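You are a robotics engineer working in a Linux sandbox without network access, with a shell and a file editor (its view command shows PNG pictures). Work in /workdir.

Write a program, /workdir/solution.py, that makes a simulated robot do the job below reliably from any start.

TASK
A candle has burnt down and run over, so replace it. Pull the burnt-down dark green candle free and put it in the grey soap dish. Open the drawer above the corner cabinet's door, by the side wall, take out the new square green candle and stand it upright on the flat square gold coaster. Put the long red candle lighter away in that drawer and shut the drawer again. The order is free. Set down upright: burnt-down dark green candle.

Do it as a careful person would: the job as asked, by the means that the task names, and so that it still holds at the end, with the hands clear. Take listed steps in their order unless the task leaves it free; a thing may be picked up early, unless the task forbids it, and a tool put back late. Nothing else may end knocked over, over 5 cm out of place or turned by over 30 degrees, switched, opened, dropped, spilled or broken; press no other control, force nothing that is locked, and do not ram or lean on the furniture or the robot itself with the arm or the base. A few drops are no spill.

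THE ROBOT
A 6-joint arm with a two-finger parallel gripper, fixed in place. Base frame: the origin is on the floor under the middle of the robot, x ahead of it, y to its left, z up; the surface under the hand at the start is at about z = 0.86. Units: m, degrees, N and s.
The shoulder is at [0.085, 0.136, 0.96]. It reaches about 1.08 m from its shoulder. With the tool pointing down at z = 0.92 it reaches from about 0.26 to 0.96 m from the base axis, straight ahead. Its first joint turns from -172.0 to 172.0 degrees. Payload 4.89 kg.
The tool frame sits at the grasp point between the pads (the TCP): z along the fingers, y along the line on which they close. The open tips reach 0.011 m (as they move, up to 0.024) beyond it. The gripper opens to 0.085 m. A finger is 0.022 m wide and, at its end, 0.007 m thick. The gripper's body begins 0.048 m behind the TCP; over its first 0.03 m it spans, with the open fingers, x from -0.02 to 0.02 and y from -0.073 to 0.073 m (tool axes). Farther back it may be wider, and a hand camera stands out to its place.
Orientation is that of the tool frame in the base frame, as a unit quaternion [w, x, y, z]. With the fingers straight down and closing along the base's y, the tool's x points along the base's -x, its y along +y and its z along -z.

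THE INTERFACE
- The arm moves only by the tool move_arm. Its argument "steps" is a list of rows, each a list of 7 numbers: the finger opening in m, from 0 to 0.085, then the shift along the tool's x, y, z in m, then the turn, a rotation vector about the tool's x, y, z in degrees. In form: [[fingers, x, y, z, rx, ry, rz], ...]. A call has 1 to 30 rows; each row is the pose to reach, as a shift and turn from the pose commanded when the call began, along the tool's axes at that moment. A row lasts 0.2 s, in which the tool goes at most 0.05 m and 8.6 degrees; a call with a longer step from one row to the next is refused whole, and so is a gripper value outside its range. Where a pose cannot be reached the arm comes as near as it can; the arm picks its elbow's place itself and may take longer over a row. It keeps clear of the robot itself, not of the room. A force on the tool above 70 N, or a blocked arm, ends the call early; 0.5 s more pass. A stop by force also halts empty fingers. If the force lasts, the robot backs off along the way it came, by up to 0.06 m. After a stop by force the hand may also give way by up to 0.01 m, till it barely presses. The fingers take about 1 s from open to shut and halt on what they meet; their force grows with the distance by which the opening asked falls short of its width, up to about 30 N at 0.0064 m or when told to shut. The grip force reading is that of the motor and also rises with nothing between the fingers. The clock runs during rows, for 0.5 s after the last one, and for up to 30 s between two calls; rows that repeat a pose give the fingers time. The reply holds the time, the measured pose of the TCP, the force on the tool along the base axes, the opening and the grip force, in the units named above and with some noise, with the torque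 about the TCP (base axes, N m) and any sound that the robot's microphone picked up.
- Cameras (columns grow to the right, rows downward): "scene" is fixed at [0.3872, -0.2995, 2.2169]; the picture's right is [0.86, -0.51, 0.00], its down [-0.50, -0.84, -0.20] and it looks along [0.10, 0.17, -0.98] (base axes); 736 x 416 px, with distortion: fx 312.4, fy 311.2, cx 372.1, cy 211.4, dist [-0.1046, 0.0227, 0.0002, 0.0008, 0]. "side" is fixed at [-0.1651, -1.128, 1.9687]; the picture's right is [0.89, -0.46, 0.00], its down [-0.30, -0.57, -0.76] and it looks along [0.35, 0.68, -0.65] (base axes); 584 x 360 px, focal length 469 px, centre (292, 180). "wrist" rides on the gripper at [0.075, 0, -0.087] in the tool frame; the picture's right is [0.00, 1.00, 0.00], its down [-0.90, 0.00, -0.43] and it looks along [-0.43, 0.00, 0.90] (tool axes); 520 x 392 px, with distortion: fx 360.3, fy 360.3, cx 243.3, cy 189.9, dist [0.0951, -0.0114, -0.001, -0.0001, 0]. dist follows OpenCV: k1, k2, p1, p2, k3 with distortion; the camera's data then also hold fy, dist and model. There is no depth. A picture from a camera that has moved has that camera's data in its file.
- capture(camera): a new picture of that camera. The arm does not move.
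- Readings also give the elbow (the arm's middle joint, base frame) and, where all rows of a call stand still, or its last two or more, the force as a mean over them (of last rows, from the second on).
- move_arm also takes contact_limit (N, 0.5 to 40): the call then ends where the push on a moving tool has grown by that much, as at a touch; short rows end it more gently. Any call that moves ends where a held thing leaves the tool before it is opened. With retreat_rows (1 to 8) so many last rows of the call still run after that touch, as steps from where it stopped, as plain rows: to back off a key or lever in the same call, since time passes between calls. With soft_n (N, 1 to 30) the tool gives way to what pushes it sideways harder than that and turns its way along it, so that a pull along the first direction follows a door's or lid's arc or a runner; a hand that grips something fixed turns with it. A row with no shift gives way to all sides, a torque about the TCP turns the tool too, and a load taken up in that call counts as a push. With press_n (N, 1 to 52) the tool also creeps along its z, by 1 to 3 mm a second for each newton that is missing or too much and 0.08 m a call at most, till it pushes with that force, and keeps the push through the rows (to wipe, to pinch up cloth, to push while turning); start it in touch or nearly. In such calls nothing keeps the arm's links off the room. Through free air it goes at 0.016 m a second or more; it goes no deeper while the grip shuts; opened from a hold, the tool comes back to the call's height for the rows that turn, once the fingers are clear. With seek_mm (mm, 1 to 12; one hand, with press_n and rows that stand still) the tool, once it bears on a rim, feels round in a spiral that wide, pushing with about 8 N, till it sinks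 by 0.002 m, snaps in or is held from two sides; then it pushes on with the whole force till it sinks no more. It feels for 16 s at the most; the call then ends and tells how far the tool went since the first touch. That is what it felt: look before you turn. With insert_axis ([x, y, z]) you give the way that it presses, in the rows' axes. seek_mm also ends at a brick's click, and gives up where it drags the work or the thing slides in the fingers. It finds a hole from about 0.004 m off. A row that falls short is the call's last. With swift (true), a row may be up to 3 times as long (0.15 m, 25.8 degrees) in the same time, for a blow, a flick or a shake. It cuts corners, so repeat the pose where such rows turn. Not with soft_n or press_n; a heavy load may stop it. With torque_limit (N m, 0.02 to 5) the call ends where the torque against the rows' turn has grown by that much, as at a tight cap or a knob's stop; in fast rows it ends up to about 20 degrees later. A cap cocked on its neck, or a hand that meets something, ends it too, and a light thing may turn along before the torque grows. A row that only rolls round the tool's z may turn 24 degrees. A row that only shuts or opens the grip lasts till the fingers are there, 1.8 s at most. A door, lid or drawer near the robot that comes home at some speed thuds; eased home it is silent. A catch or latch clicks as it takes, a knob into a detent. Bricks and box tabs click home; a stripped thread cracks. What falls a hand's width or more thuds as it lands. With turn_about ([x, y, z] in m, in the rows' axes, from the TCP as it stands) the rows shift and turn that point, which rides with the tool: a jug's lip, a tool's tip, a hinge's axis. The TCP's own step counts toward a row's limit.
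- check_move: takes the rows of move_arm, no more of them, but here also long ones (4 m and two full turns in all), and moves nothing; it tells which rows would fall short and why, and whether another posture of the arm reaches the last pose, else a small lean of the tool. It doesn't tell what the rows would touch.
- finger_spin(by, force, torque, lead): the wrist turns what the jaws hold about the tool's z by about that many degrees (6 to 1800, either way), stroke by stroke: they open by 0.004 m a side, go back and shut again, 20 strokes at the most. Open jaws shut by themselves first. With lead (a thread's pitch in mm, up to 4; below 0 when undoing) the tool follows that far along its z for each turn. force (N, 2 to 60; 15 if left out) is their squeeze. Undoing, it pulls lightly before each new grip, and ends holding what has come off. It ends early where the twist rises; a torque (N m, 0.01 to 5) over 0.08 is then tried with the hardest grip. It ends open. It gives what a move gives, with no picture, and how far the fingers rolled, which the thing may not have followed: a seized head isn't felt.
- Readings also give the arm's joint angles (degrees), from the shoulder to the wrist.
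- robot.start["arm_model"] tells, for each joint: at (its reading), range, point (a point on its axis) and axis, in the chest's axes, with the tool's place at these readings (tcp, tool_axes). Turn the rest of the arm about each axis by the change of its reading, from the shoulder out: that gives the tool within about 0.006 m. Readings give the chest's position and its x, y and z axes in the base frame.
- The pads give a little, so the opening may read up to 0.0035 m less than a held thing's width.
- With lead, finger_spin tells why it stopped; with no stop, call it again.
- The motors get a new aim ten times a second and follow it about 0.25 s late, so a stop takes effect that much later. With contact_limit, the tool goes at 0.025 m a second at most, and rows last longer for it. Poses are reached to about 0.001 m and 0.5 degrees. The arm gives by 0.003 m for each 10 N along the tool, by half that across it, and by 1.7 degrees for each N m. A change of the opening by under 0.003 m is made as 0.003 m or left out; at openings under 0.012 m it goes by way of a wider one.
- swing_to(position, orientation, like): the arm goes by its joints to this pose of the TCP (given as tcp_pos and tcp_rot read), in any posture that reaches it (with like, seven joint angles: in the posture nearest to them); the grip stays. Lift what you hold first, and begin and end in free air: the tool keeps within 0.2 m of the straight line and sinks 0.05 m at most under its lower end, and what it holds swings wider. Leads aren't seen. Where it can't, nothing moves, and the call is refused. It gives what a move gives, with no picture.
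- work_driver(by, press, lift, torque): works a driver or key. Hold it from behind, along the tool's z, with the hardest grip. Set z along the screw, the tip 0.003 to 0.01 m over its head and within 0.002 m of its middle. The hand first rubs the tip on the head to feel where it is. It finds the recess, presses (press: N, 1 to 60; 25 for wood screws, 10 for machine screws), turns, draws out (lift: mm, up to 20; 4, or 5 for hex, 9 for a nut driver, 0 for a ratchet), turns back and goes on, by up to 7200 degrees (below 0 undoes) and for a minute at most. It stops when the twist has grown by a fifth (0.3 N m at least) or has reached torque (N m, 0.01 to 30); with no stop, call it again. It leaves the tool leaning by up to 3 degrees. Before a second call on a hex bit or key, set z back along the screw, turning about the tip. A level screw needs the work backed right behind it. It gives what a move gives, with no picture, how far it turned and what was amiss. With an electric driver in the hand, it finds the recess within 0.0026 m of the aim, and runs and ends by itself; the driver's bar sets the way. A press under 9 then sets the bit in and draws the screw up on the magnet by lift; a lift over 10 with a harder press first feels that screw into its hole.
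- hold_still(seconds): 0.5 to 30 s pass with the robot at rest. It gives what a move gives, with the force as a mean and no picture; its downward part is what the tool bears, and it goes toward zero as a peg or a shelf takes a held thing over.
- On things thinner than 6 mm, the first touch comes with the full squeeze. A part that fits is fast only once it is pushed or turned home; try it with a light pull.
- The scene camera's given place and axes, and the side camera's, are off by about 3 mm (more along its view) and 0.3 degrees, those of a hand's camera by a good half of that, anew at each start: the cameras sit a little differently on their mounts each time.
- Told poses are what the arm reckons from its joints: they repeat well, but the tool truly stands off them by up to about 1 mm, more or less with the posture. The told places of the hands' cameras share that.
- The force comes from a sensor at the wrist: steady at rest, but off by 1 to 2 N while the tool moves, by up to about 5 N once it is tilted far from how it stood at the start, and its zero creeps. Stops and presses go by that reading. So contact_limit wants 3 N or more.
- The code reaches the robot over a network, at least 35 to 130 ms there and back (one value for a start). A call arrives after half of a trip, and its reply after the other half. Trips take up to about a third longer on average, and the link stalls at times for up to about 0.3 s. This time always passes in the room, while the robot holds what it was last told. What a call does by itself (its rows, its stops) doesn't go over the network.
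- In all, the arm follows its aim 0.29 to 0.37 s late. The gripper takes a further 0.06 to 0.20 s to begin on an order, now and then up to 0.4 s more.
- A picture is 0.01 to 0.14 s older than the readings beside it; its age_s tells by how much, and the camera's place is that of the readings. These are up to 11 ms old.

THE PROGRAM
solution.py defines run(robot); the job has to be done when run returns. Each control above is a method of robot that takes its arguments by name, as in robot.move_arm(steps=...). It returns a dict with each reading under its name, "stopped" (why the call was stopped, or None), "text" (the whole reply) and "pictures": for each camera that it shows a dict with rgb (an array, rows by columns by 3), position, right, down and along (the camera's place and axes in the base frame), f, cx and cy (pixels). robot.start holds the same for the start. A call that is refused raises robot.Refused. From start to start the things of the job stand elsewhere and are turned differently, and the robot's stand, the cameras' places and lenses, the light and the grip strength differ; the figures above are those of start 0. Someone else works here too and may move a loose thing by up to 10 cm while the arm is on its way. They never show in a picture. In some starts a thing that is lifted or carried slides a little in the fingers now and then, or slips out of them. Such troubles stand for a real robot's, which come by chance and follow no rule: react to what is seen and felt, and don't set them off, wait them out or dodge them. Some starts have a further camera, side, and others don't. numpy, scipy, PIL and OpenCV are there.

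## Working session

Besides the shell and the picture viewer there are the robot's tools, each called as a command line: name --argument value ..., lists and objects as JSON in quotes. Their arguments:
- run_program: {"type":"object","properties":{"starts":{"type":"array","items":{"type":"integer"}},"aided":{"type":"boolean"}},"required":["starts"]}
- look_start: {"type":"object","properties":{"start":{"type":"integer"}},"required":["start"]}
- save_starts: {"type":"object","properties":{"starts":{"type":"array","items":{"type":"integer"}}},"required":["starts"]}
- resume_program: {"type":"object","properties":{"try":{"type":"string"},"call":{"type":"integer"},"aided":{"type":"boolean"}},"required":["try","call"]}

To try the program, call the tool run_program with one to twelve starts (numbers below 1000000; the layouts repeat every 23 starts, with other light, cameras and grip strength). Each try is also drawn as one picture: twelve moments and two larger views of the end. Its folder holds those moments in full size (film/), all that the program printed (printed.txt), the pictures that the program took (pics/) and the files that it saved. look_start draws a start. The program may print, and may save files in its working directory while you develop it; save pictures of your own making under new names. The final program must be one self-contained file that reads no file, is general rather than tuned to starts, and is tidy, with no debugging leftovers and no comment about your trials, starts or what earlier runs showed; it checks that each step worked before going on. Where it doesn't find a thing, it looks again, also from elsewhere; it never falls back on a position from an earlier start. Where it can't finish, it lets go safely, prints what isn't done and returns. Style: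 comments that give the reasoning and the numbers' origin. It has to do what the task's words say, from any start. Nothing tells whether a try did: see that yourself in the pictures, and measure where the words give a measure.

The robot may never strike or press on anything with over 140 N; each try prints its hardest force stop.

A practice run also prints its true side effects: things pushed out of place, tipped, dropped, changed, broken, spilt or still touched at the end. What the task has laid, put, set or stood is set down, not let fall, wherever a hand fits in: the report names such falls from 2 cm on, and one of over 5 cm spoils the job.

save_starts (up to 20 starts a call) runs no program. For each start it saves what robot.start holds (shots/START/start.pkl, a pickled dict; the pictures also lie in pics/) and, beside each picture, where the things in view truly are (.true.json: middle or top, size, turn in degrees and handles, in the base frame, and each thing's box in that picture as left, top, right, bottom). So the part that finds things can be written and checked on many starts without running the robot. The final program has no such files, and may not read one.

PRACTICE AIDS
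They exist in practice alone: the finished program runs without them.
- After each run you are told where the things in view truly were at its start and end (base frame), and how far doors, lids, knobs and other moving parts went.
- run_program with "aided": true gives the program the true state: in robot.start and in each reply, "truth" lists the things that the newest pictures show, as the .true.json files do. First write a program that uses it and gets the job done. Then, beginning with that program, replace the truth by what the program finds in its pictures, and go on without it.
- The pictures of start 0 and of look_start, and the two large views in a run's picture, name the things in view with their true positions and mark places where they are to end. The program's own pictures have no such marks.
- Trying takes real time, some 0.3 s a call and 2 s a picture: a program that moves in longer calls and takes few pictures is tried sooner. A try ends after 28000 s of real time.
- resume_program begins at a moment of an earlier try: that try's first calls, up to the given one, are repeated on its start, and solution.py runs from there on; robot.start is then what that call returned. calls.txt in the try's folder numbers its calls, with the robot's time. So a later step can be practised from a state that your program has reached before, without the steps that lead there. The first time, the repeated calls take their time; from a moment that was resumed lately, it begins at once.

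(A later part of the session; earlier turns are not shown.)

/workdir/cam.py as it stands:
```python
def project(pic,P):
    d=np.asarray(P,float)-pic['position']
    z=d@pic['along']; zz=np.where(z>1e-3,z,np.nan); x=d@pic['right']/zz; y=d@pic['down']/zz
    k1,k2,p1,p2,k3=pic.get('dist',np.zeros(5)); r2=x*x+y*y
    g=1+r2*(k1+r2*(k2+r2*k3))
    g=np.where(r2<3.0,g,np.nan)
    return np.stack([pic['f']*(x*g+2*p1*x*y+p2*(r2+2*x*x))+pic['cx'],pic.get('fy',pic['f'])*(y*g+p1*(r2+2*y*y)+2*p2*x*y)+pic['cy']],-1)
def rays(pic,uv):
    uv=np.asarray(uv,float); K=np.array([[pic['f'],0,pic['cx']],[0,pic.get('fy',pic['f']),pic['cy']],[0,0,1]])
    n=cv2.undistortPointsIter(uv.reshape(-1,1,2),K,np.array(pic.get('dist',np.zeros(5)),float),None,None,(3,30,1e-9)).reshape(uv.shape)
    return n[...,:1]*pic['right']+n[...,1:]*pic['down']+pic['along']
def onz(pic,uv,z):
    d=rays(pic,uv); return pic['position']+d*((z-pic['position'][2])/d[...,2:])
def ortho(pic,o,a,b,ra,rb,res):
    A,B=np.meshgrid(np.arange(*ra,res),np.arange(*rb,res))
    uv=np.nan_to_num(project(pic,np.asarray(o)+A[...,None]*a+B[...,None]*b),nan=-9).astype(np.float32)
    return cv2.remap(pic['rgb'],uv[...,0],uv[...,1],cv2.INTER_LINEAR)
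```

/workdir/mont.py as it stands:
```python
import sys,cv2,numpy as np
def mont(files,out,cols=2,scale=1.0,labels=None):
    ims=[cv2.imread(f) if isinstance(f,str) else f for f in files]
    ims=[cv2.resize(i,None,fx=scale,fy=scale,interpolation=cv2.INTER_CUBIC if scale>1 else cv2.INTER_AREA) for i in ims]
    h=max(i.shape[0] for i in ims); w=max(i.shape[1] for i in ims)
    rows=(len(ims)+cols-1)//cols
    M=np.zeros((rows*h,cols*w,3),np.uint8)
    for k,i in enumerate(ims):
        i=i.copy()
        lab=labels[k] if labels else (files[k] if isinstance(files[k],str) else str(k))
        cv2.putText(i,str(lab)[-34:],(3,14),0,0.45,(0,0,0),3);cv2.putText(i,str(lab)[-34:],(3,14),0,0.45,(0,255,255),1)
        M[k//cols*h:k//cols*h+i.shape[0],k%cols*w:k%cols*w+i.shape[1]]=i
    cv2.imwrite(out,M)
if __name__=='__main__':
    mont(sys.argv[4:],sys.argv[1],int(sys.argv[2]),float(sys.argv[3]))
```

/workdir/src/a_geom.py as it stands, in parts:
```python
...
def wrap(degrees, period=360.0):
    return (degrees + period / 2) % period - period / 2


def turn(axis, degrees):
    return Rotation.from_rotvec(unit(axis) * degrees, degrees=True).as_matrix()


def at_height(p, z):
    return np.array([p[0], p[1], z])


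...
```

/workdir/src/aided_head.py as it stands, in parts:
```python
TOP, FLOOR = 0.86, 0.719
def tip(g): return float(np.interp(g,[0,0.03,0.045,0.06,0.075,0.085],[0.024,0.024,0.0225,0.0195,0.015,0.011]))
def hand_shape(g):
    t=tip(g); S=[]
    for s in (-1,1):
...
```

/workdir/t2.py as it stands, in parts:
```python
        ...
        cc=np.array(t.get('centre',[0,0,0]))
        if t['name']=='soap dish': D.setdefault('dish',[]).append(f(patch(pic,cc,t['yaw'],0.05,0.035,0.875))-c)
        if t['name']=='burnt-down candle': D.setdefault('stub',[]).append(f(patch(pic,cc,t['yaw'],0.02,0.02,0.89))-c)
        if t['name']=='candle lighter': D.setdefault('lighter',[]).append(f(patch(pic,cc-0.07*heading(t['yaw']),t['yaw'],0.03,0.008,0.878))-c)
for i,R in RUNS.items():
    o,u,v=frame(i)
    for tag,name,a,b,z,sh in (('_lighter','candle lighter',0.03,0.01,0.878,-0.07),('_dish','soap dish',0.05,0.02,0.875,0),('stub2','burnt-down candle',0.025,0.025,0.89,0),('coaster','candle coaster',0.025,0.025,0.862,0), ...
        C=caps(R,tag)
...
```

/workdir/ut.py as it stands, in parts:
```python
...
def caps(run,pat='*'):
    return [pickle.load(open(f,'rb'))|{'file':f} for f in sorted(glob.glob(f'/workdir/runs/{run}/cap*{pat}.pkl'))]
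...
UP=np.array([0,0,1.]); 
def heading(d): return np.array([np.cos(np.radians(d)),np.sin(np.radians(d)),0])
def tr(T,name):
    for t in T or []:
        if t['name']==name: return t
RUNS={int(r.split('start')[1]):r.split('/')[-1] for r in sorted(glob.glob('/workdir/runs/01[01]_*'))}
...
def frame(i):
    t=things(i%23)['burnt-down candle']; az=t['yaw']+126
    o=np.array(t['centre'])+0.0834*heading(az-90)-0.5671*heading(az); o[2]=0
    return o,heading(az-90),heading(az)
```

View /workdir/v/a.png

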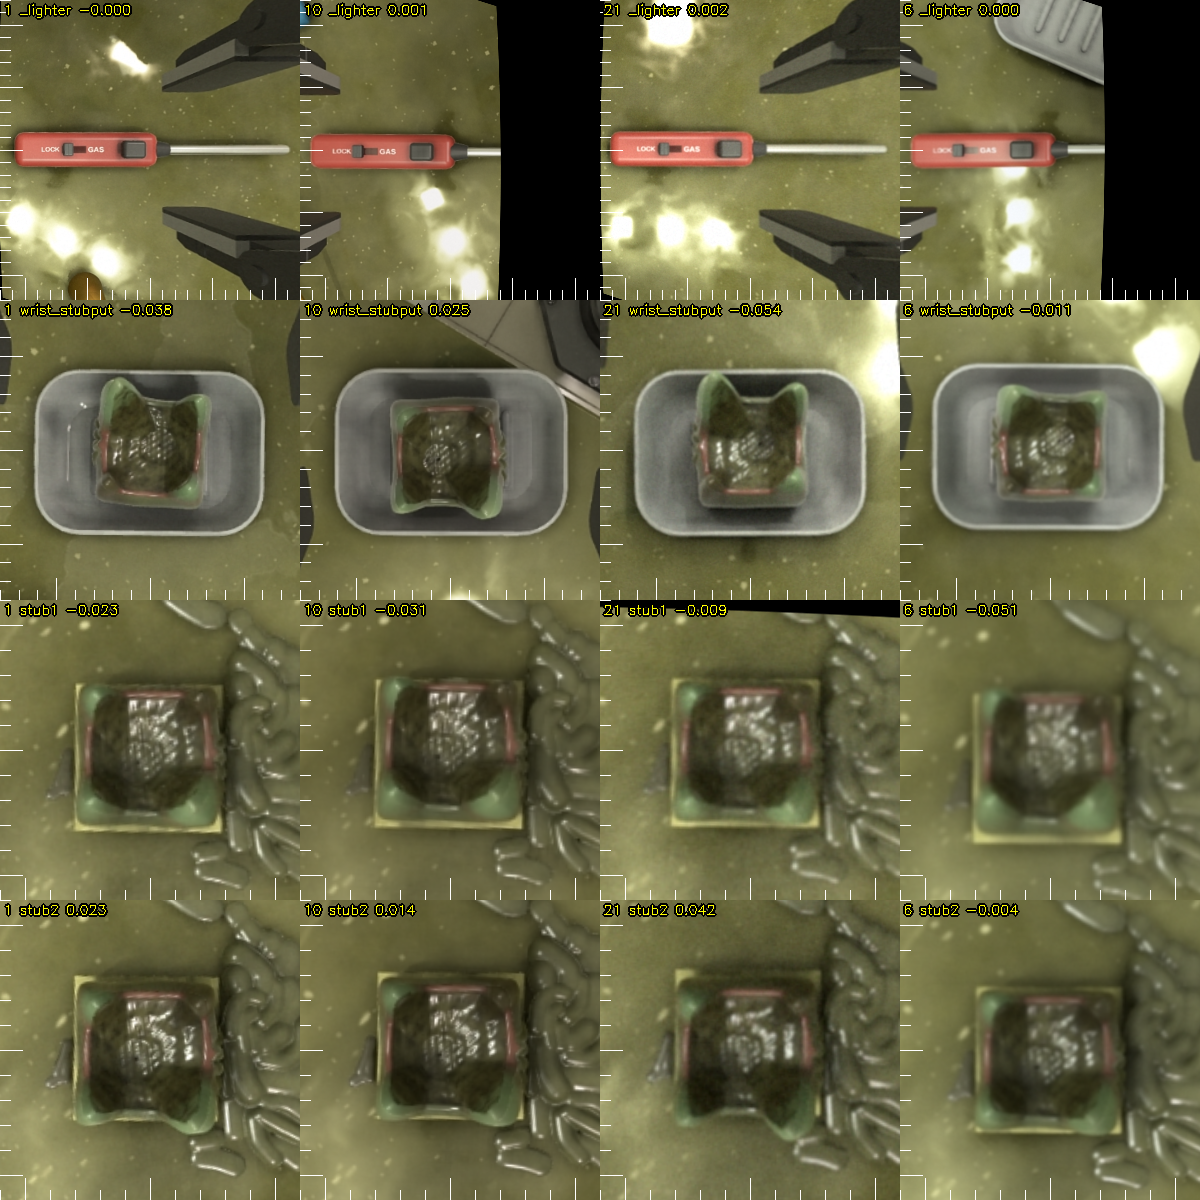

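```bash
cd /workdir && cat > src/c_see.py <<'E'


def ramp(x, low, high):
    return np.clip((x - low) / (high - low), 0, 1)


def block(length, width, low, high, corner=0.0):
    """Corner points of a box standing on the origin, its upright edges rounded by `corner`."""
    ring = [np.sign(heading(quarter + 45)) * (length / 2 - corner, width / 2 - corner, 0) + corner * heading(quarter + a)
            for quarter in (0, 90, 180, 270) for a in ((0, 30, 60, 90) if corner else (0,))]
    return np.array([at_height(p, z) for z in (low, high) for p in ring])


class Picture:
    """A camera's picture with its geometry, in logarithmic colour ratios, which exposure leaves alone."""

    def __init__(self, shot, hidden=()):
        self.eye = np.array(shot["position"], float)
        self.axes = np.array([shot["right"], shot["down"], shot["along"]], float)
        self.focal, self.middle = np.array([shot["f"], shot.get("fy", shot["f"])]), np.array([shot["cx"], shot["cy"]])
        self.dist = np.array(shot.get("dist", np.zeros(5)), float)
        rgb = cv2.GaussianBlur(np.asarray(shot["rgb"], np.float32), (0, 0), 0.7) + 2
        self.light = np.log(rgb.mean(2))
        self.red, self.blue = np.log(rgb[..., 0] / rgb[..., 1]), np.log(rgb[..., 2] / rgb[..., 1])
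        # Counter, walls, floor and drawer all have as much red as green, so the median is the colour cast.
        self.red -= np.median(self.red)
        self.clear = np.ones(self.light.shape, np.float32)
        for points in hidden:
            cv2.fillConvexPoly(self.clear, self.outline(points).astype(np.int32), 0)
        self.olive = ramp(-self.blue, 0.28, 0.42) * ramp(-abs(self.red), -0.12, -0.07)
        # Lightness against the counter nearby, since its sheen varies over the picture.
        weight = cv2.GaussianBlur(self.olive * self.clear, (0, 0), 40)
        self.shade = self.light - (cv2.GaussianBlur(self.light * self.olive * self.clear, (0, 0), 40)
                                   + 1e-3 * np.median(self.light)) / (weight + 1e-3)

    def pixels(self, points):
        d = (np.asarray(points) - self.eye) @ self.axes.T
        x, y = np.moveaxis(d[..., :2] / np.maximum(d[..., 2:], 1e-3), -1, 0)
        k1, k2, p1, p2, k3 = self.dist
        r2 = np.minimum(x * x + y * y, 2.5)  # the lens polynomial folds back far outside the picture
        radial = 1 + r2 * (k1 + r2 * (k2 + r2 * k3))
        return self.middle + self.focal * np.stack([x * radial + 2 * p1 * x * y + p2 * (r2 + 2 * x * x),
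                                                    y * radial + 2 * p2 * x * y + p1 * (r2 + 2 * y * y)], -1)

    def outline(self, points):
        return cv2.convexHull(np.clip(self.pixels(points), -5e3, 5e3).astype(np.float32))[:, 0]

    @staticmethod
    def read(image, pixels):
        """Values of an image at an array of pixel places, 0 outside it."""
        at = np.clip(pixels, -9, 9e3).astype(np.float32).reshape(-1, pixels.shape[-2], 2)
        return cv2.remap(image.astype(np.float32), at, None, cv2.INTER_LINEAR).reshape(pixels.shape[:-1])

    def sample(self, image, points):
        return self.read(image, self.pixels(points))


def grid(centre, half, cell, toward=0.0):
    """Points of a level square; columns run along the azimuth `toward`, rows 90 degrees left of it."""
    steps = np.arange(-round(half / cell), round(half / cell) + 1) * cell
    return centre + steps[None, :, None] * heading(toward) + steps[:, None, None] * heading(toward + 90)


class Sighting:
    """Where a thing stands: the middle of its foot, its azimuth and how well it matched, from 0 to 1."""

    def __init__(self, foot, yaw, score):
        self.foot, self.yaw, self.score = foot, yaw, score


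class Thing:
    """A convex shape of known size in a known colour."""

    def __init__(self, name, points, colour, period, least):
        self.name, self.points, self.colour, self.period, self.least = name, points, colour, period, least

    def placed(self, foot, yaw):
        return foot + self.points @ turn(UP, yaw).T

    def search(self, picture, around, reach, ground=None):
        """Best match of the outline on a plan of the picture: the colour inside it less that in a ring outside."""
        cell, ring = 0.003, 0.012
        size = np.linalg.norm(self.points[:, :2], axis=1).max() + ring
        plan = grid(around + UP * self.points[:, 2].max(), reach + size, cell)
        seen = picture.sample(picture.clear, plan) * (1 if ground is None else ground(plan))
        colour = picture.sample(self.colour(picture), plan) * seen
        near = np.linalg.norm((plan - around)[..., :2], axis=2) <= reach
        n, best = int(size / cell) + 1, Sighting(around, 0.0, 0.0)
        for yaw in range(0, self.period, 6):
            inner = np.zeros((2 * n + 1, 2 * n + 1), np.float32)
            corners = cv2.convexHull((self.placed(0, yaw)[:, :2] / cell + n).astype(np.float32))
            cv2.fillConvexPoly(inner, np.round(corners * 16).astype(np.int32), 1, shift=4)
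            outer = cv2.dilate(inner, cv2.getStructuringElement(cv2.MORPH_ELLIPSE, (9, 9))) - inner
            (a, sa), (b, sb) = ([cv2.filter2D(m.astype(np.float32), -1, k / k.sum()) for m in (colour, seen)]
                                for k in (inner, outer))
            # Where less than half is in view the match counts for less.
            score = (a / np.maximum(sa, 0.5) - (b + 1e-3) / (sb + 1e-3)) * near
            i = np.unravel_index(score.argmax(), score.shape)
            if score[i] > best.score:
                best = Sighting(at_height(plan[i], around[2]), float(yaw), float(score[i]))
        return best

    def contrast(self, picture, colour, points):
        """Mean step of the colour across the outline that these corner points have in the picture."""
        hull = picture.outline(points)
        side = np.roll(hull, -1, 0) - hull
        length = np.linalg.norm(side, axis=1) + 1e-6
        along = (np.arange(120) + 0.5) / 120 * length.sum()
        k = np.minimum(np.searchsorted(np.cumsum(length), along), len(hull) - 1)
        tangent = side[k] / length[k, None]
        on = hull[k] + tangent * (along - (np.cumsum(length) - length)[k])[:, None]
        across = on + np.array([-1, -2.5, 1, 2.5])[:, None, None] * (tangent[:, ::-1] * (1, -1))
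        value, seen = picture.read(colour, across), picture.read(picture.clear, across).min(0)
        return float(((value[0] + value[1] - value[2] - value[3]) / 2 * seen).mean())

    def refine(self, picture, rough):
        """Moves and turns the shape till its outline lies on the picture's edges."""
        colour = self.colour(picture).astype(np.float32)

        def misfit(x):  # x: shift in mm and turn in degrees
            return -self.contrast(picture, colour, self.placed(rough.foot + (x[0] / 1e3, x[1] / 1e3, 0), rough.yaw + x[2]))

        tries = [np.array([x, y, a], float) for x in range(-6, 7, 2) for y in range(-6, 7, 2) for a in (-4, 0, 4)]
        x = min(tries, key=misfit)
        x = optimize.minimize(misfit, x, method="Nelder-Mead", options=dict(
            initial_simplex=np.vstack([x, x + 1.5 * np.eye(3)]), xatol=0.1, fatol=1e-3)).x
        return Sighting(rough.foot + (x[0] / 1e3, x[1] / 1e3, 0), rough.yaw + x[2], rough.score)

    def find(self, picture, around, reach, ground=None):
        rough = self.search(picture, around, reach, ground)
        return self.refine(picture, rough) if rough.score >= self.least else None


LIGHTER = Thing("lighter", block(0.116, 0.028, 0.006, 0.017, 0.004),
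                lambda p: ramp(p.red, 0.08, 0.26) * ramp(p.blue, -0.5, -0.35), 180, 0.3)
DISH = Thing("soap dish", np.vstack([block(0.123, 0.088, 0.02, 0.024, 0.022), block(0.105, 0.07, 0, 0.001, 0.018)]),
             lambda p: ramp(p.blue, -0.4, -0.22) * ramp(-abs(p.red), -0.14, -0.08) * ramp(-p.shade, -1.0, -0.8), 180, 0.5)
STUB = Thing("burnt-down candle", block(0.058, 0.058, 0.004, 0.026, 0.004),
             lambda p: ramp(-p.shade, -0.1, 0.4) * ramp(-p.blue, 0.15, 0.25), 90, 0.2)
COASTER = Thing("coaster", block(0.064, 0.064, 0, 0.002), lambda p: ramp(p.shade, 0.15, 0.55) * ramp(-p.blue, 0.15, 0.3), 90, 0.4)
CANDLE = Thing("new candle", block(0.057, 0.057, 0.05, 0.07),
               lambda p: ramp(-p.red, 0.04, 0.12) * ramp(-p.blue, 0.12, 0.25), 90, 0.4)


def finger_shapes(p, R, width):
    """Point sets whose hulls cover the two fingers."""
    t = tip(width) + 0.001
    side = [(x, y, z) for x in (-0.014, 0.014) for y, z in ((-0.001, t), (0.009, t), (-0.001, -0.03), (0.045, -0.025))]
    return [p + (np.array(side) + (0, width / 2, 0)) * (1, s, 1) @ R.T for s in (-1, 1)]
E
cat > ev.py <<'E'
exec(open('ut.py').read())
import runpy,time,sys
src=open('src/a_geom.py').read()+"\ndef tip(g): return float(np.interp(g,[0,0.03,0.045,0.06,0.075,0.085],[0.024,0.024,0.0225,0.0195,0.015,0.011]))\n"+open('src/c_see.py').read()
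G={}; exec(src,G); globals().update({k:v for k,v in G.items() if k not in ('Arm','tool','unit','__builtins__')})
def P(c): return Picture(c['pic'],finger_shapes(c['p'],c['R'],c['width']) if c['camera']=='wrist' else ())
def err(s,t,thing,off=0,z=None):
    d=(s.foot-np.array(t['centre'])-off*heading(t['yaw'])); return np.array([d@heading(t['yaw'])*1e3,d@heading(t['yaw']+90)*1e3,wrap(s.yaw-t['yaw'],thing.period),s.score])
def rep(n,X,ids=None):
    X=np.array(X); print(f'{n:22} n={len(X)} mean',X.mean(0).round(2),'sd',X.std(0).round(2),'maxabs',abs(X[:,:3]).max(0).round(1),'minscore',X[:,3].min().round(2), '' if ids is None else [ids[k] for k in abs(X[:,:3]).argmax(0)])
E
cat > t3.py <<'E'
exec(open('ev.py').read())
rng=np.random.default_rng(0)
for tag,k,name,th,fl,off in (('_lighter',0,'candle lighter',LIGHTER,.86,-.053),('_lighter',1,'candle lighter',LIGHTER,.86,-.053),('_lighter',2,'candle lighter',LIGHTER,.86,-.053),('wrist_lighterput',-1,'candle lighter',LIGHTER,.719,-.053),
   ('stub1',0,'burnt-down candle',STUB,.862,-.002),('stub2',0,'burnt-down candle',STUB,.862,-.002),('stub3',0,'burnt-down candle',STUB,.862,-.002),
   ('coaster',0,'candle coaster',COASTER,.86,0),('drawer1',0,'new square candle',CANDLE,.719,0),('drawer2',0,'new square candle',CANDLE,.719,0),('_new',0,'new square candle',CANDLE,.719,0),('_new',1,'new square candle',CANDLE,.719,0),('_new',2,'new square candle',CANDLE,.719,0),('wrist_newput',1,'new square candle',CANDLE,.862,0),
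   ('wrist_stubput',0,'soap dish',DISH,.86,0),('_dish',0,'soap dish',DISH,.86,0),('_dish',2,'soap dish',DISH,.86,0),('wrist_stubput',0,'burnt-down candle',STUB,.869,-.002)):
    X=[];ids=[]; t0=time.time()
    for i,R in RUNS.items():
        C=caps(R,tag)
        if len(C)<=max(k,0) or (i==19 and 'lighter' in tag) or (i==20 and 'newput' in tag) or (i in(7,14) and 'stubput' in tag): continue
        c=C[k]; t=tr(c['truth'],name)
        if t is None: continue
        p=P(c); s=th.refine(p,th.search(p,at_height(np.array(t['centre'])+rng.normal(0,.02,3),fl),0.13)); X.append(err(s,t,th,off)); ids.append(i)
    rep(f'{tag}{k} {th.name[:5]}',X,ids)
print((time.time()-t0)/len(X))
E
python3 t3.py
```

```text
_lighter0 light        n=22 mean [-1.15  0.39 -0.02  0.78] sd [1.84 1.76 0.29 0.03] maxabs [4.8 3.8 0.5] minscore 0.72 [4, 22, 14]
_lighter1 light        n=22 mean [-1.3   0.39 -0.04  0.76] sd [2.28 1.71 0.33 0.03] maxabs [5.2 3.4 0.9] minscore 0.7 [20, 22, 14]
_lighter2 light        n=22 mean [-0.47 -1.09  0.    0.73] sd [4.5  5.34 0.35 0.06] maxabs [13.8 23.2  0.7] minscore 0.52 [17, 17, 14]
wrist_lighterput-1 light n=22 mean [-1.35  0.33  0.06  0.79] sd [1.74 2.07 0.29 0.01] maxabs [5.2 4.  0.5] minscore 0.74 [3, 22, 12]
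stub10 burnt           n=23 mean [ 19.21 -62.09  14.15   0.36] sd [55.56 55.1  16.86  0.03] maxabs [147.2 121.8  39.9] minscore 0.31 [19, 12, 6]
stub20 burnt           n=23 mean [-23.13  -5.92  -6.1    0.39] sd [48.05 19.41 12.16  0.03] maxabs [106.8  52.4  40.9] minscore 0.34 [12, 11, 3]
stub30 burnt           n=23 mean [ 6.41  3.19 -1.05  0.38] sd [1.58 3.74 2.95 0.04] maxabs [9.7 9.6 7.9] minscore 0.28 [11, 3, 2]
coaster0 coast         n=21 mean [ 0.54 -0.49 -0.45  0.51] sd [1.76 1.57 0.19 0.03] maxabs [5.3 3.8 0.9] minscore 0.45 [11, 3, 21]
drawer10 new c         n=23 mean [ 0.81 -0.72 -0.09  0.74] sd [3.57 2.48 1.28 0.05] maxabs [6.8 4.9 2.4] minscore 0.66 [5, 18, 15]
drawer20 new c         n=23 mean [ 0.62 -0.07  0.11  0.85] sd [2.24 2.12 0.35 0.03] maxabs [4.6 4.4 0.8] minscore 0.79 [5, 4, 17]
_new0 new c            n=21 mean [ 0.5   0.14 -0.04  0.86] sd [1.72 1.96 0.4  0.02] maxabs [3.5 5.1 1. ] minscore 0.83 [18, 15, 22]
_new1 new c            n=21 mean [ 0.24 -0.19 -0.08  0.86] sd [1.72 2.38 0.42 0.02] maxabs [3.3 4.3 1.1] minscore 0.82 [6, 15, 1]
_new2 new c            n=21 mean [ 0.43  0.31 -0.    0.85] sd [2.36 1.78 0.44 0.04] maxabs [4.2 4.  0.9] minscore 0.75 [21, 15, 19]
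wrist_newput1 new c    n=20 mean [0.93 0.41 0.05 0.89] sd [1.44 1.59 0.36 0.02] maxabs [4.4 3.9 1. ] minscore 0.84 [6, 11, 11]
wrist_stubput0 soap    n=21 mean [-0.46  0.51  0.03  0.66] sd [1.8  1.73 0.67 0.07] maxabs [4.4 3.9 2.1] minscore 0.49 [22, 3, 10]
_dish0 soap            n=21 mean [-0.28 -3.71  1.61  0.78] sd [40.01 15.95  7.72  0.13] maxabs [130.1  67.4  36. ] minscore 0.45 [8, 16, 8]
_dish2 soap            n=21 mean [-19.39  -6.56  -8.1    0.4 ] sd [45.42 33.42 30.81  0.05] maxabs [125.3  91.2  86.1] minscore 0.28 [12, 16, 16]
wrist_stubput0 burnt   n=21 mean [ 5.79 -9.   -1.06  0.27] sd [34.05 26.17  9.93  0.04] maxabs [142.1 105.4  33. ] minscore 0.2 [22, 13, 13]
0.3740971542540051
```

```bash
cd /workdir && cat > t4.py <<'E'
exec(open('ev.py').read())
ims=[];lab=[]
def g(x,lo,hi): return cv2.cvtColor((ramp(x,lo,hi)*255).astype(np.uint8),cv2.COLOR_GRAY2BGR)
for i,tag in ((19,'stub1'),(12,'stub2'),(3,'stub2'),(13,'wrist_stubput')):
    c=caps(RUNS[i],tag)[0]; p=P(c)
    ims+=[(c['pic']['rgb'][...,::-1]*(0.5+0.5*p.clear[...,None])).astype(np.uint8),g(p.shade,-0.8,0.8),g(p.blue,-0.8,0),g(p.red,-0.2,0.2)]
mont(ims,'v/a.png',4,0.7)
E
python3 t4.py
```

```text
(no output)
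```

View /workdir/v/a.png

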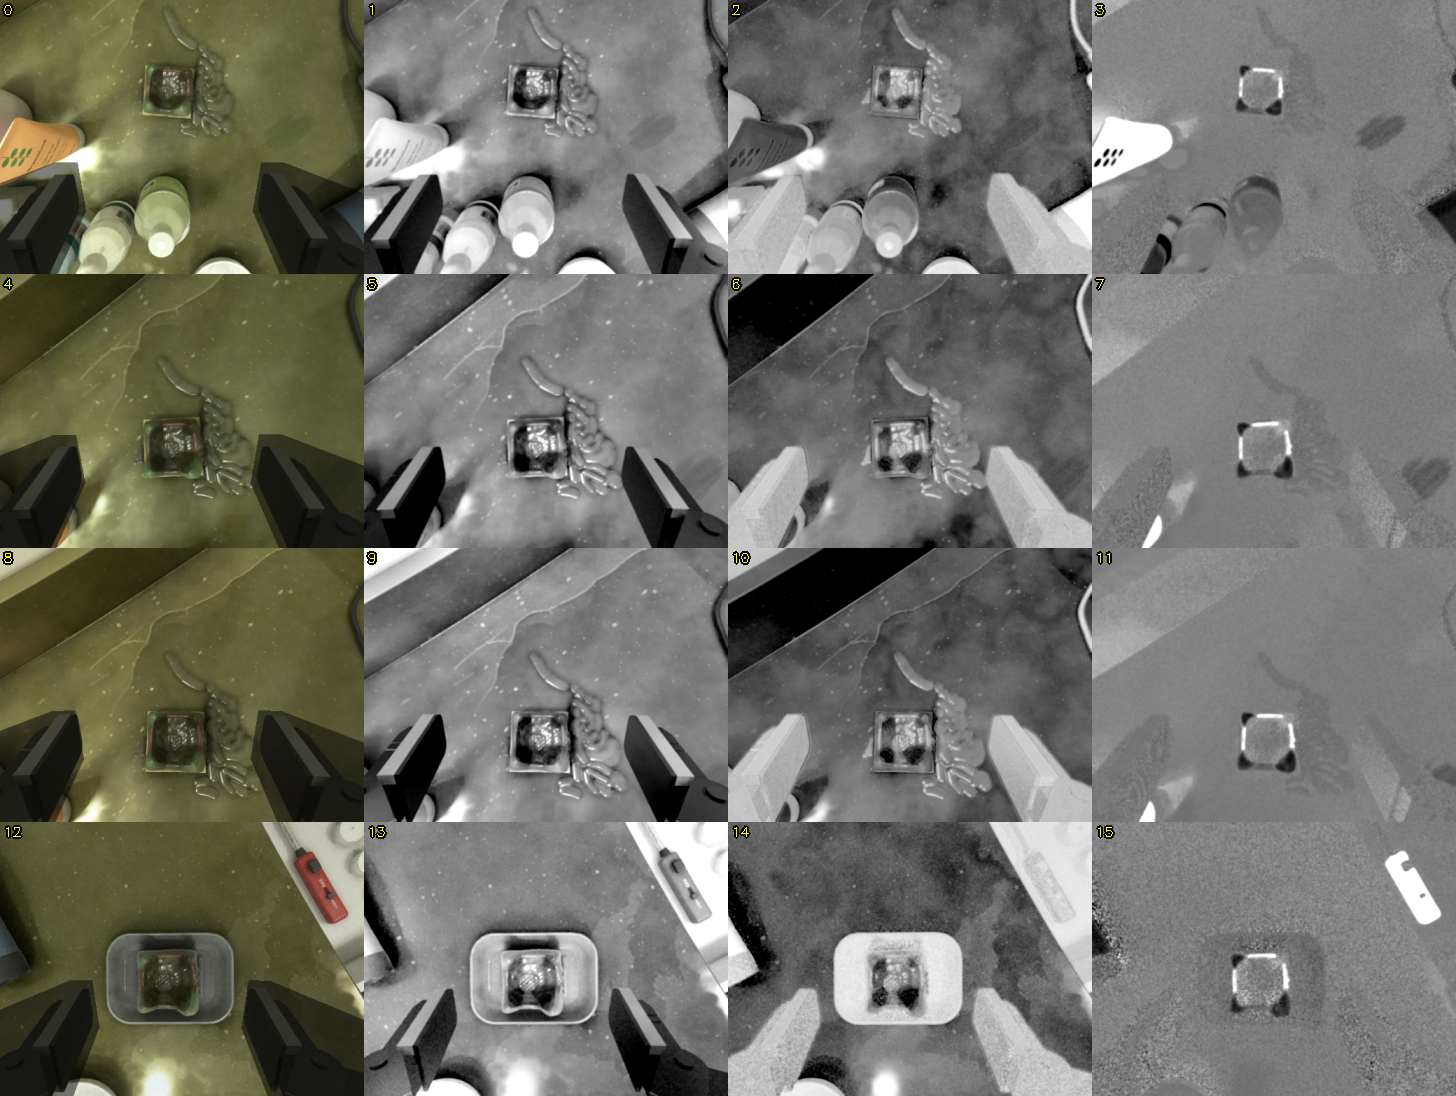

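```bash
cd /workdir && cat > t5.py <<'E'
exec(open('ev.py').read())
from scipy import optimize
D=[]
for i,R in RUNS.items():
    V=[]
    for tag in ('stub1','stub2','stub3','stub4'):
        c=caps(R,tag)[0]; t=tr(c['truth'],'burnt-down candle'); p=P(c)
        V.append((p,cv2.GaussianBlur(np.clip(p.red,-.15,.15),(0,0),1.0)*p.clear,at_height(np.array(t['centre'])-0.002*heading(t['yaw']),0.862),turn(UP,t['yaw'])))
    D.append(V)
def marks(x):
    x=x.reshape(-1,3); t=np.linspace(0,1,5)[:,None]
    return np.vstack([x[0]+t*(x[1]-x[0]),x[2]+t*(x[3]-x[2]),x[4]+t*(x[5]-x[4]),x[6:]]),np.r_[np.ones(15),-2*np.ones(len(x)-6)]
x=np.array([[-8,24,25],[12,24,25],[-24,-8,25],[-24,10,25],[26,-6,25],[26,14,25],[-22,23,30],[-20,-24,40],[22,-24,40]],float).ravel()
off=np.zeros((len(D),3))
def sc(V,M,w,o): return sum((p.sample(r,(f+o/1e3+M/1e3@Q.T)[None])[0]*w).sum() for p,r,f,Q in V)
for it in range(4):
    M,w=marks(x)
    for k,V in enumerate(D):
        g=max(([a,b] for a in range(-6,7) for b in range(-6,7)),key=lambda o:sc(V,M,w,np.r_[o,0]))
        off[k,:2]=optimize.minimize(lambda o:-sc(V,M,w,np.r_[o,0]),np.array(g)+.01,method='Nelder-Mead').x
    off-=off.mean(0)
    # voxel mean
    ax=np.arange(-36,37); az=np.arange(0,70,2); X,Y,Z=np.meshgrid(ax,ax,az,indexing='ij'); W=np.stack([X,Y,Z],-1).reshape(len(ax),-1,3)
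    A=np.mean([p.sample(r,f+off[k]/1e3+W/1e3@Q.T) for k,V in enumerate(D) for p,r,f,Q in V],0).reshape(X.shape)
    xs=x.reshape(-1,3).copy()
    for j in range(9):
        m=(abs(X-xs[j,0])<=(0.5 if j<2 else 5))&(abs(Y-xs[j,1])<=(0.5 if 2<=j<6 else 5)); v=np.where(m,A*(1 if j<6 else -1),-9); b=np.unravel_index(v.argmax(),v.shape); xs[j]=X[b],Y[b],Z[b]
    x=xs.ravel(); print(xs.tolist(),off.std(0))
ims=[cv2.resize(cv2.cvtColor((ramp(A[:,::-1,k].T,-.15,.15)*255).astype(np.uint8),cv2.COLOR_GRAY2BGR),None,fx=3,fy=3) for k in range(8,32,3)]
mont(ims,'v/a.png',4,1,[az[k] for k in range(8,32,3)])
E
python3 t5.py
```

```text
[[-8.0, 23.0, 24.0], [12.0, 23.0, 26.0], [-23.0, -8.0, 28.0], [-22.0, 10.0, 32.0], [25.0, -6.0, 22.0], [23.0, 14.0, 30.0], [-21.0, 21.0, 38.0], [-22.0, -19.0, 44.0], [21.0, -19.0, 46.0]] [1.6406 1.573  0.    ]
[[-8.0, 23.0, 24.0], [12.0, 23.0, 26.0], [-23.0, -8.0, 28.0], [-22.0, 10.0, 32.0], [24.0, -6.0, 26.0], [22.0, 14.0, 34.0], [-21.0, 21.0, 38.0], [-22.0, -18.0, 44.0], [21.0, -17.0, 48.0]] [1.6142 1.5698 0.    ]
[[-8.0, 23.0, 26.0], [12.0, 23.0, 26.0], [-23.0, -8.0, 28.0], [-22.0, 10.0, 32.0], [24.0, -6.0, 26.0], [22.0, 14.0, 34.0], [-21.0, 21.0, 38.0], [-22.0, -18.0, 44.0], [21.0, -17.0, 48.0]] [1.6287 1.5559 0.    ]
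[[-8.0, 23.0, 26.0], [12.0, 23.0, 26.0], [-23.0, -8.0, 28.0], [-22.0, 10.0, 32.0], [24.0, -6.0, 26.0], [22.0, 14.0, 34.0], [-21.0, 21.0, 38.0], [-22.0, -18.0, 44.0], [21.0, -17.0, 48.0]] [1.6162 1.5557 0.    ]
```

View /workdir/v/a.png

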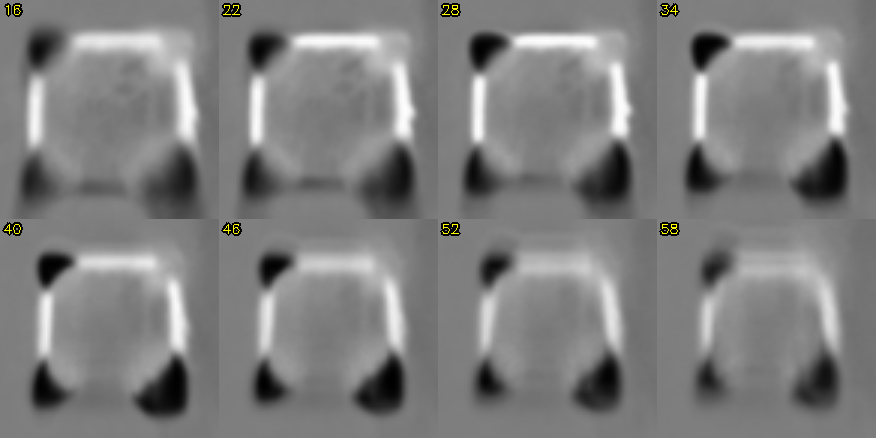

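```bash
cd /workdir && ls && ls src && cat src/a_geom.py src/b_hand.py
```

```text
aided_v1.py
base.py
cam.py
ev.py
kin.py
mock.py
mont.py
pics
runs
shots
solution.py
src
start0
summ.py
t1.py
t2.py
t3.py
t4.py
t5.py
ut.py
v
a_geom.py
aided.py
aided_head.py
b_hand.py
c_see.py
exp.py
z_log.py
z_model.py
import cv2
import numpy as np
from scipy import ndimage, optimize
from scipy.spatial.transform import Rotation

UP = np.array([0.0, 0.0, 1.0])


def unit(v):
    v = np.asarray(v, float)
    return v / np.linalg.norm(v)


def heading(degrees):
    """The level unit vector at this azimuth."""
    a = np.radians(degrees)
    return np.array([np.cos(a), np.sin(a), 0.0])


def azimuth(v):
    return float(np.degrees(np.arctan2(v[1], v[0])))


def wrap(degrees, period=360.0):
    return (degrees + period / 2) % period - period / 2


def turn(axis, degrees):
    return Rotation.from_rotvec(unit(axis) * degrees, degrees=True).as_matrix()


def at_height(p, z):
    return np.array([p[0], p[1], z])


def tool(toward, lean=0.0, roll=0.0):
    """Tool axes with the fingers leaning from straight down toward an azimuth.

    At roll 0 the jaws close level and the camera trails on the low side; at 180 it rides on top.
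    """
    down = np.diag([-1.0, 1.0, -1.0])
    return turn(UP, toward) @ turn((0, 1, 0), -lean) @ down @ turn(UP, roll)


class Arm:
    """Closed-form kinematics of the arm in its elbow-up posture, sized from the robot's own model."""

    def __init__(self, start):
        model = start["arm_model"]
        real = [i for i, a in enumerate(model["axis"]) if np.linalg.norm(a) > 0.5]
        point, axis = np.array(model["point"])[real], np.array(model["axis"])[real]
        self.real, self.limits = real, np.array(model["range"])[real]
        self.foot = np.array(start["chest position"]) + point[0]
        side = unit(axis[1])
        flat = point - np.outer(point @ side, side)
        self.upper, self.fore = np.linalg.norm(flat[2] - flat[1]), np.linalg.norm(flat[3] - flat[2])
        self.offset = (point[5] - point[0]) @ side
        self.wrist = np.linalg.norm(flat[5] - flat[3] - ((flat[5] - flat[3]) @ axis[5]) * axis[5])
        self.hand = abs((np.array(model["tcp"]) - point[4]) @ axis[5])

    def joints(self, p, R):
        """Joint angles of a tool pose, whatever their limits; None where the arm is too short."""
        z = R[:, 2]
        w = p - self.hand * z - self.foot
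        radius = np.hypot(w[0], w[1])
        if radius <= self.offset:
            return None
        base = azimuth(w) - np.degrees(np.arcsin(self.offset / radius))
        out, side = heading(base), heading(base + 90)
        link = unit(np.cross(z, side))
        w = w - self.wrist * link
        r, h = w @ out, w[2]
        bend = (r * r + h * h - self.upper ** 2 - self.fore ** 2) / (2 * self.upper * self.fore)
        if abs(bend) > 1:
            return None
        elbow = np.arccos(bend)
        lift = np.arctan2(r, h) - np.arctan2(self.fore * np.sin(elbow), self.upper + self.fore * bend)
        pitch = lift + elbow + np.arctan2(link[2], link @ out)
        roll = np.arctan2(z @ np.cross(R[:, 0], link), -link @ R[:, 0])
        return np.r_[base, np.degrees([lift, elbow, pitch, np.arccos(z @ side), roll])]

    def solve(self, p, R, elbow=10.0):
        """Joint angles within the limits and with the elbow still bent by `elbow`, else None."""
        q = self.joints(p, R)
        if q is None or q[2] < elbow or np.any(q < self.limits[:, 0] + 1) or np.any(q > self.limits[:, 1] - 1):
            return None
        return q

    def pose(self, q):
        out, side = heading(q[0]), heading(q[0] + 90)
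        a, b, c, d = np.radians([q[1], q[1] + q[2], q[3] - q[1] - q[2], q[4]])
        link = np.cos(c) * out + np.sin(c) * UP
        z = np.cos(d) * side + np.sin(d) * np.cross(side, link)
        x = turn(z, q[5]) @ -link
        p = (self.foot + (self.upper * np.sin(a) + self.fore * np.sin(b)) * out + self.offset * side
             + (self.upper * np.cos(a) + self.fore * np.cos(b)) * UP + self.wrist * link + self.hand * z)
        return p, np.column_stack([x, np.cross(z, x), z])


class Trouble(Exception):
    """A step did not work out; the message says which and why."""


class Hand:
    """Moves the tool along paths given in the base frame and keeps the latest readings."""

    def __init__(self, robot):
        self.robot, self.arm = robot, Arm(robot.start)
        self.note(robot.start)
        self.opening = 0.085 if self.width > 0.08 else 0.0

    def note(self, reply):
        self.reply = reply
        w, x, y, z = reply["tcp_rot"]
        self.p, self.R = np.array(reply["tcp_pos"]), Rotation.from_quat([x, y, z, w]).as_matrix()
        self.q = np.array(reply["joint angles"])[self.arm.real]
        self.width, self.force = reply["gripper_width"], np.array(reply["wrist_force"])
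        self.stopped = reply["stopped"]
        return reply

    def follow(self, poses, **options):
        """Runs through the poses, one to a row. False if a call was stopped on the way."""
        while poses:
            rows = []
            for p, R in poses[:30]:
                spin = Rotation.from_matrix(self.R.T @ R).as_rotvec(degrees=True)
                if rows and np.linalg.norm(spin) > 165:
                    break
                rows.append([float(x) for x in (self.opening, *(self.R.T @ (p - self.p)), *spin)])
            poses = poses[len(rows):]
            self.note(self.robot.move_arm(steps=rows, **options))
            LOG(self, 'move')
            if self.stopped:
                return False
        return True

    def line(self, p, R=None, step=0.03, **options):
        R = self.R if R is None else R
        spin = Rotation.from_matrix(self.R.T @ R).as_rotvec()
        n = int(max(1, np.ceil(np.linalg.norm(p - self.p) / step), np.ceil(np.degrees(np.linalg.norm(spin)) / 5)))
        return self.follow([(self.p + (p - self.p) * k / n, self.R @ Rotation.from_rotvec(spin * k / n).as_matrix())
                            for k in range(1, n + 1)], **options)

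    def travel(self, *stops, step=0.04):
        """Goes through the poses on straight lines, turning as the joints do so that the wrist never unwinds."""
        fine, p0, q0 = [], self.p, self.q
        for p1, R1 in stops:
            q1 = self.arm.solve(p1, R1, elbow=4)
            if q1 is None:
                raise Trouble("a pose is out of reach")
            for t in np.linspace(0, 1, 201)[1:]:
                swung, R = self.arm.pose(q0 + (q1 - q0) * t)
                straight = p0 + (p1 - p0) * t
                # Where the line leaves the arm's reach, keep as near to it as the reach allows.
                share = next((s for s in np.linspace(0, 1, 21)
                              if self.arm.solve(straight + (swung - straight) * s, R, elbow=4) is not None), 1)
                fine.append((straight + (swung - straight) * share, R))
            p0, q0 = p1, q1
        poses, (p, R) = [], (self.p, self.R)
        for (p1, R1), (p2, R2) in zip(fine, fine[1:]):
            if np.linalg.norm(p2 - p) > step or np.trace(R.T @ R2) < 1 + 2 * np.cos(np.radians(7)):
                p, R = p1, R1
                poses.append((p, R))
        return self.follow(poses + [fine[-1]])

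    def grip(self, opening):
        self.opening = opening
        self.note(self.robot.move_arm(steps=[[float(opening), 0, 0, 0, 0, 0, 0]] * 2))
        LOG(self, 'grip')
        return self.width

    def look(self, camera="wrist", tag=""):
        reply = self.robot.capture(camera=camera)
        SAVE(self, reply, camera, tag)
        self.truth = reply.get("truth")
        return reply["pictures"][camera]
```

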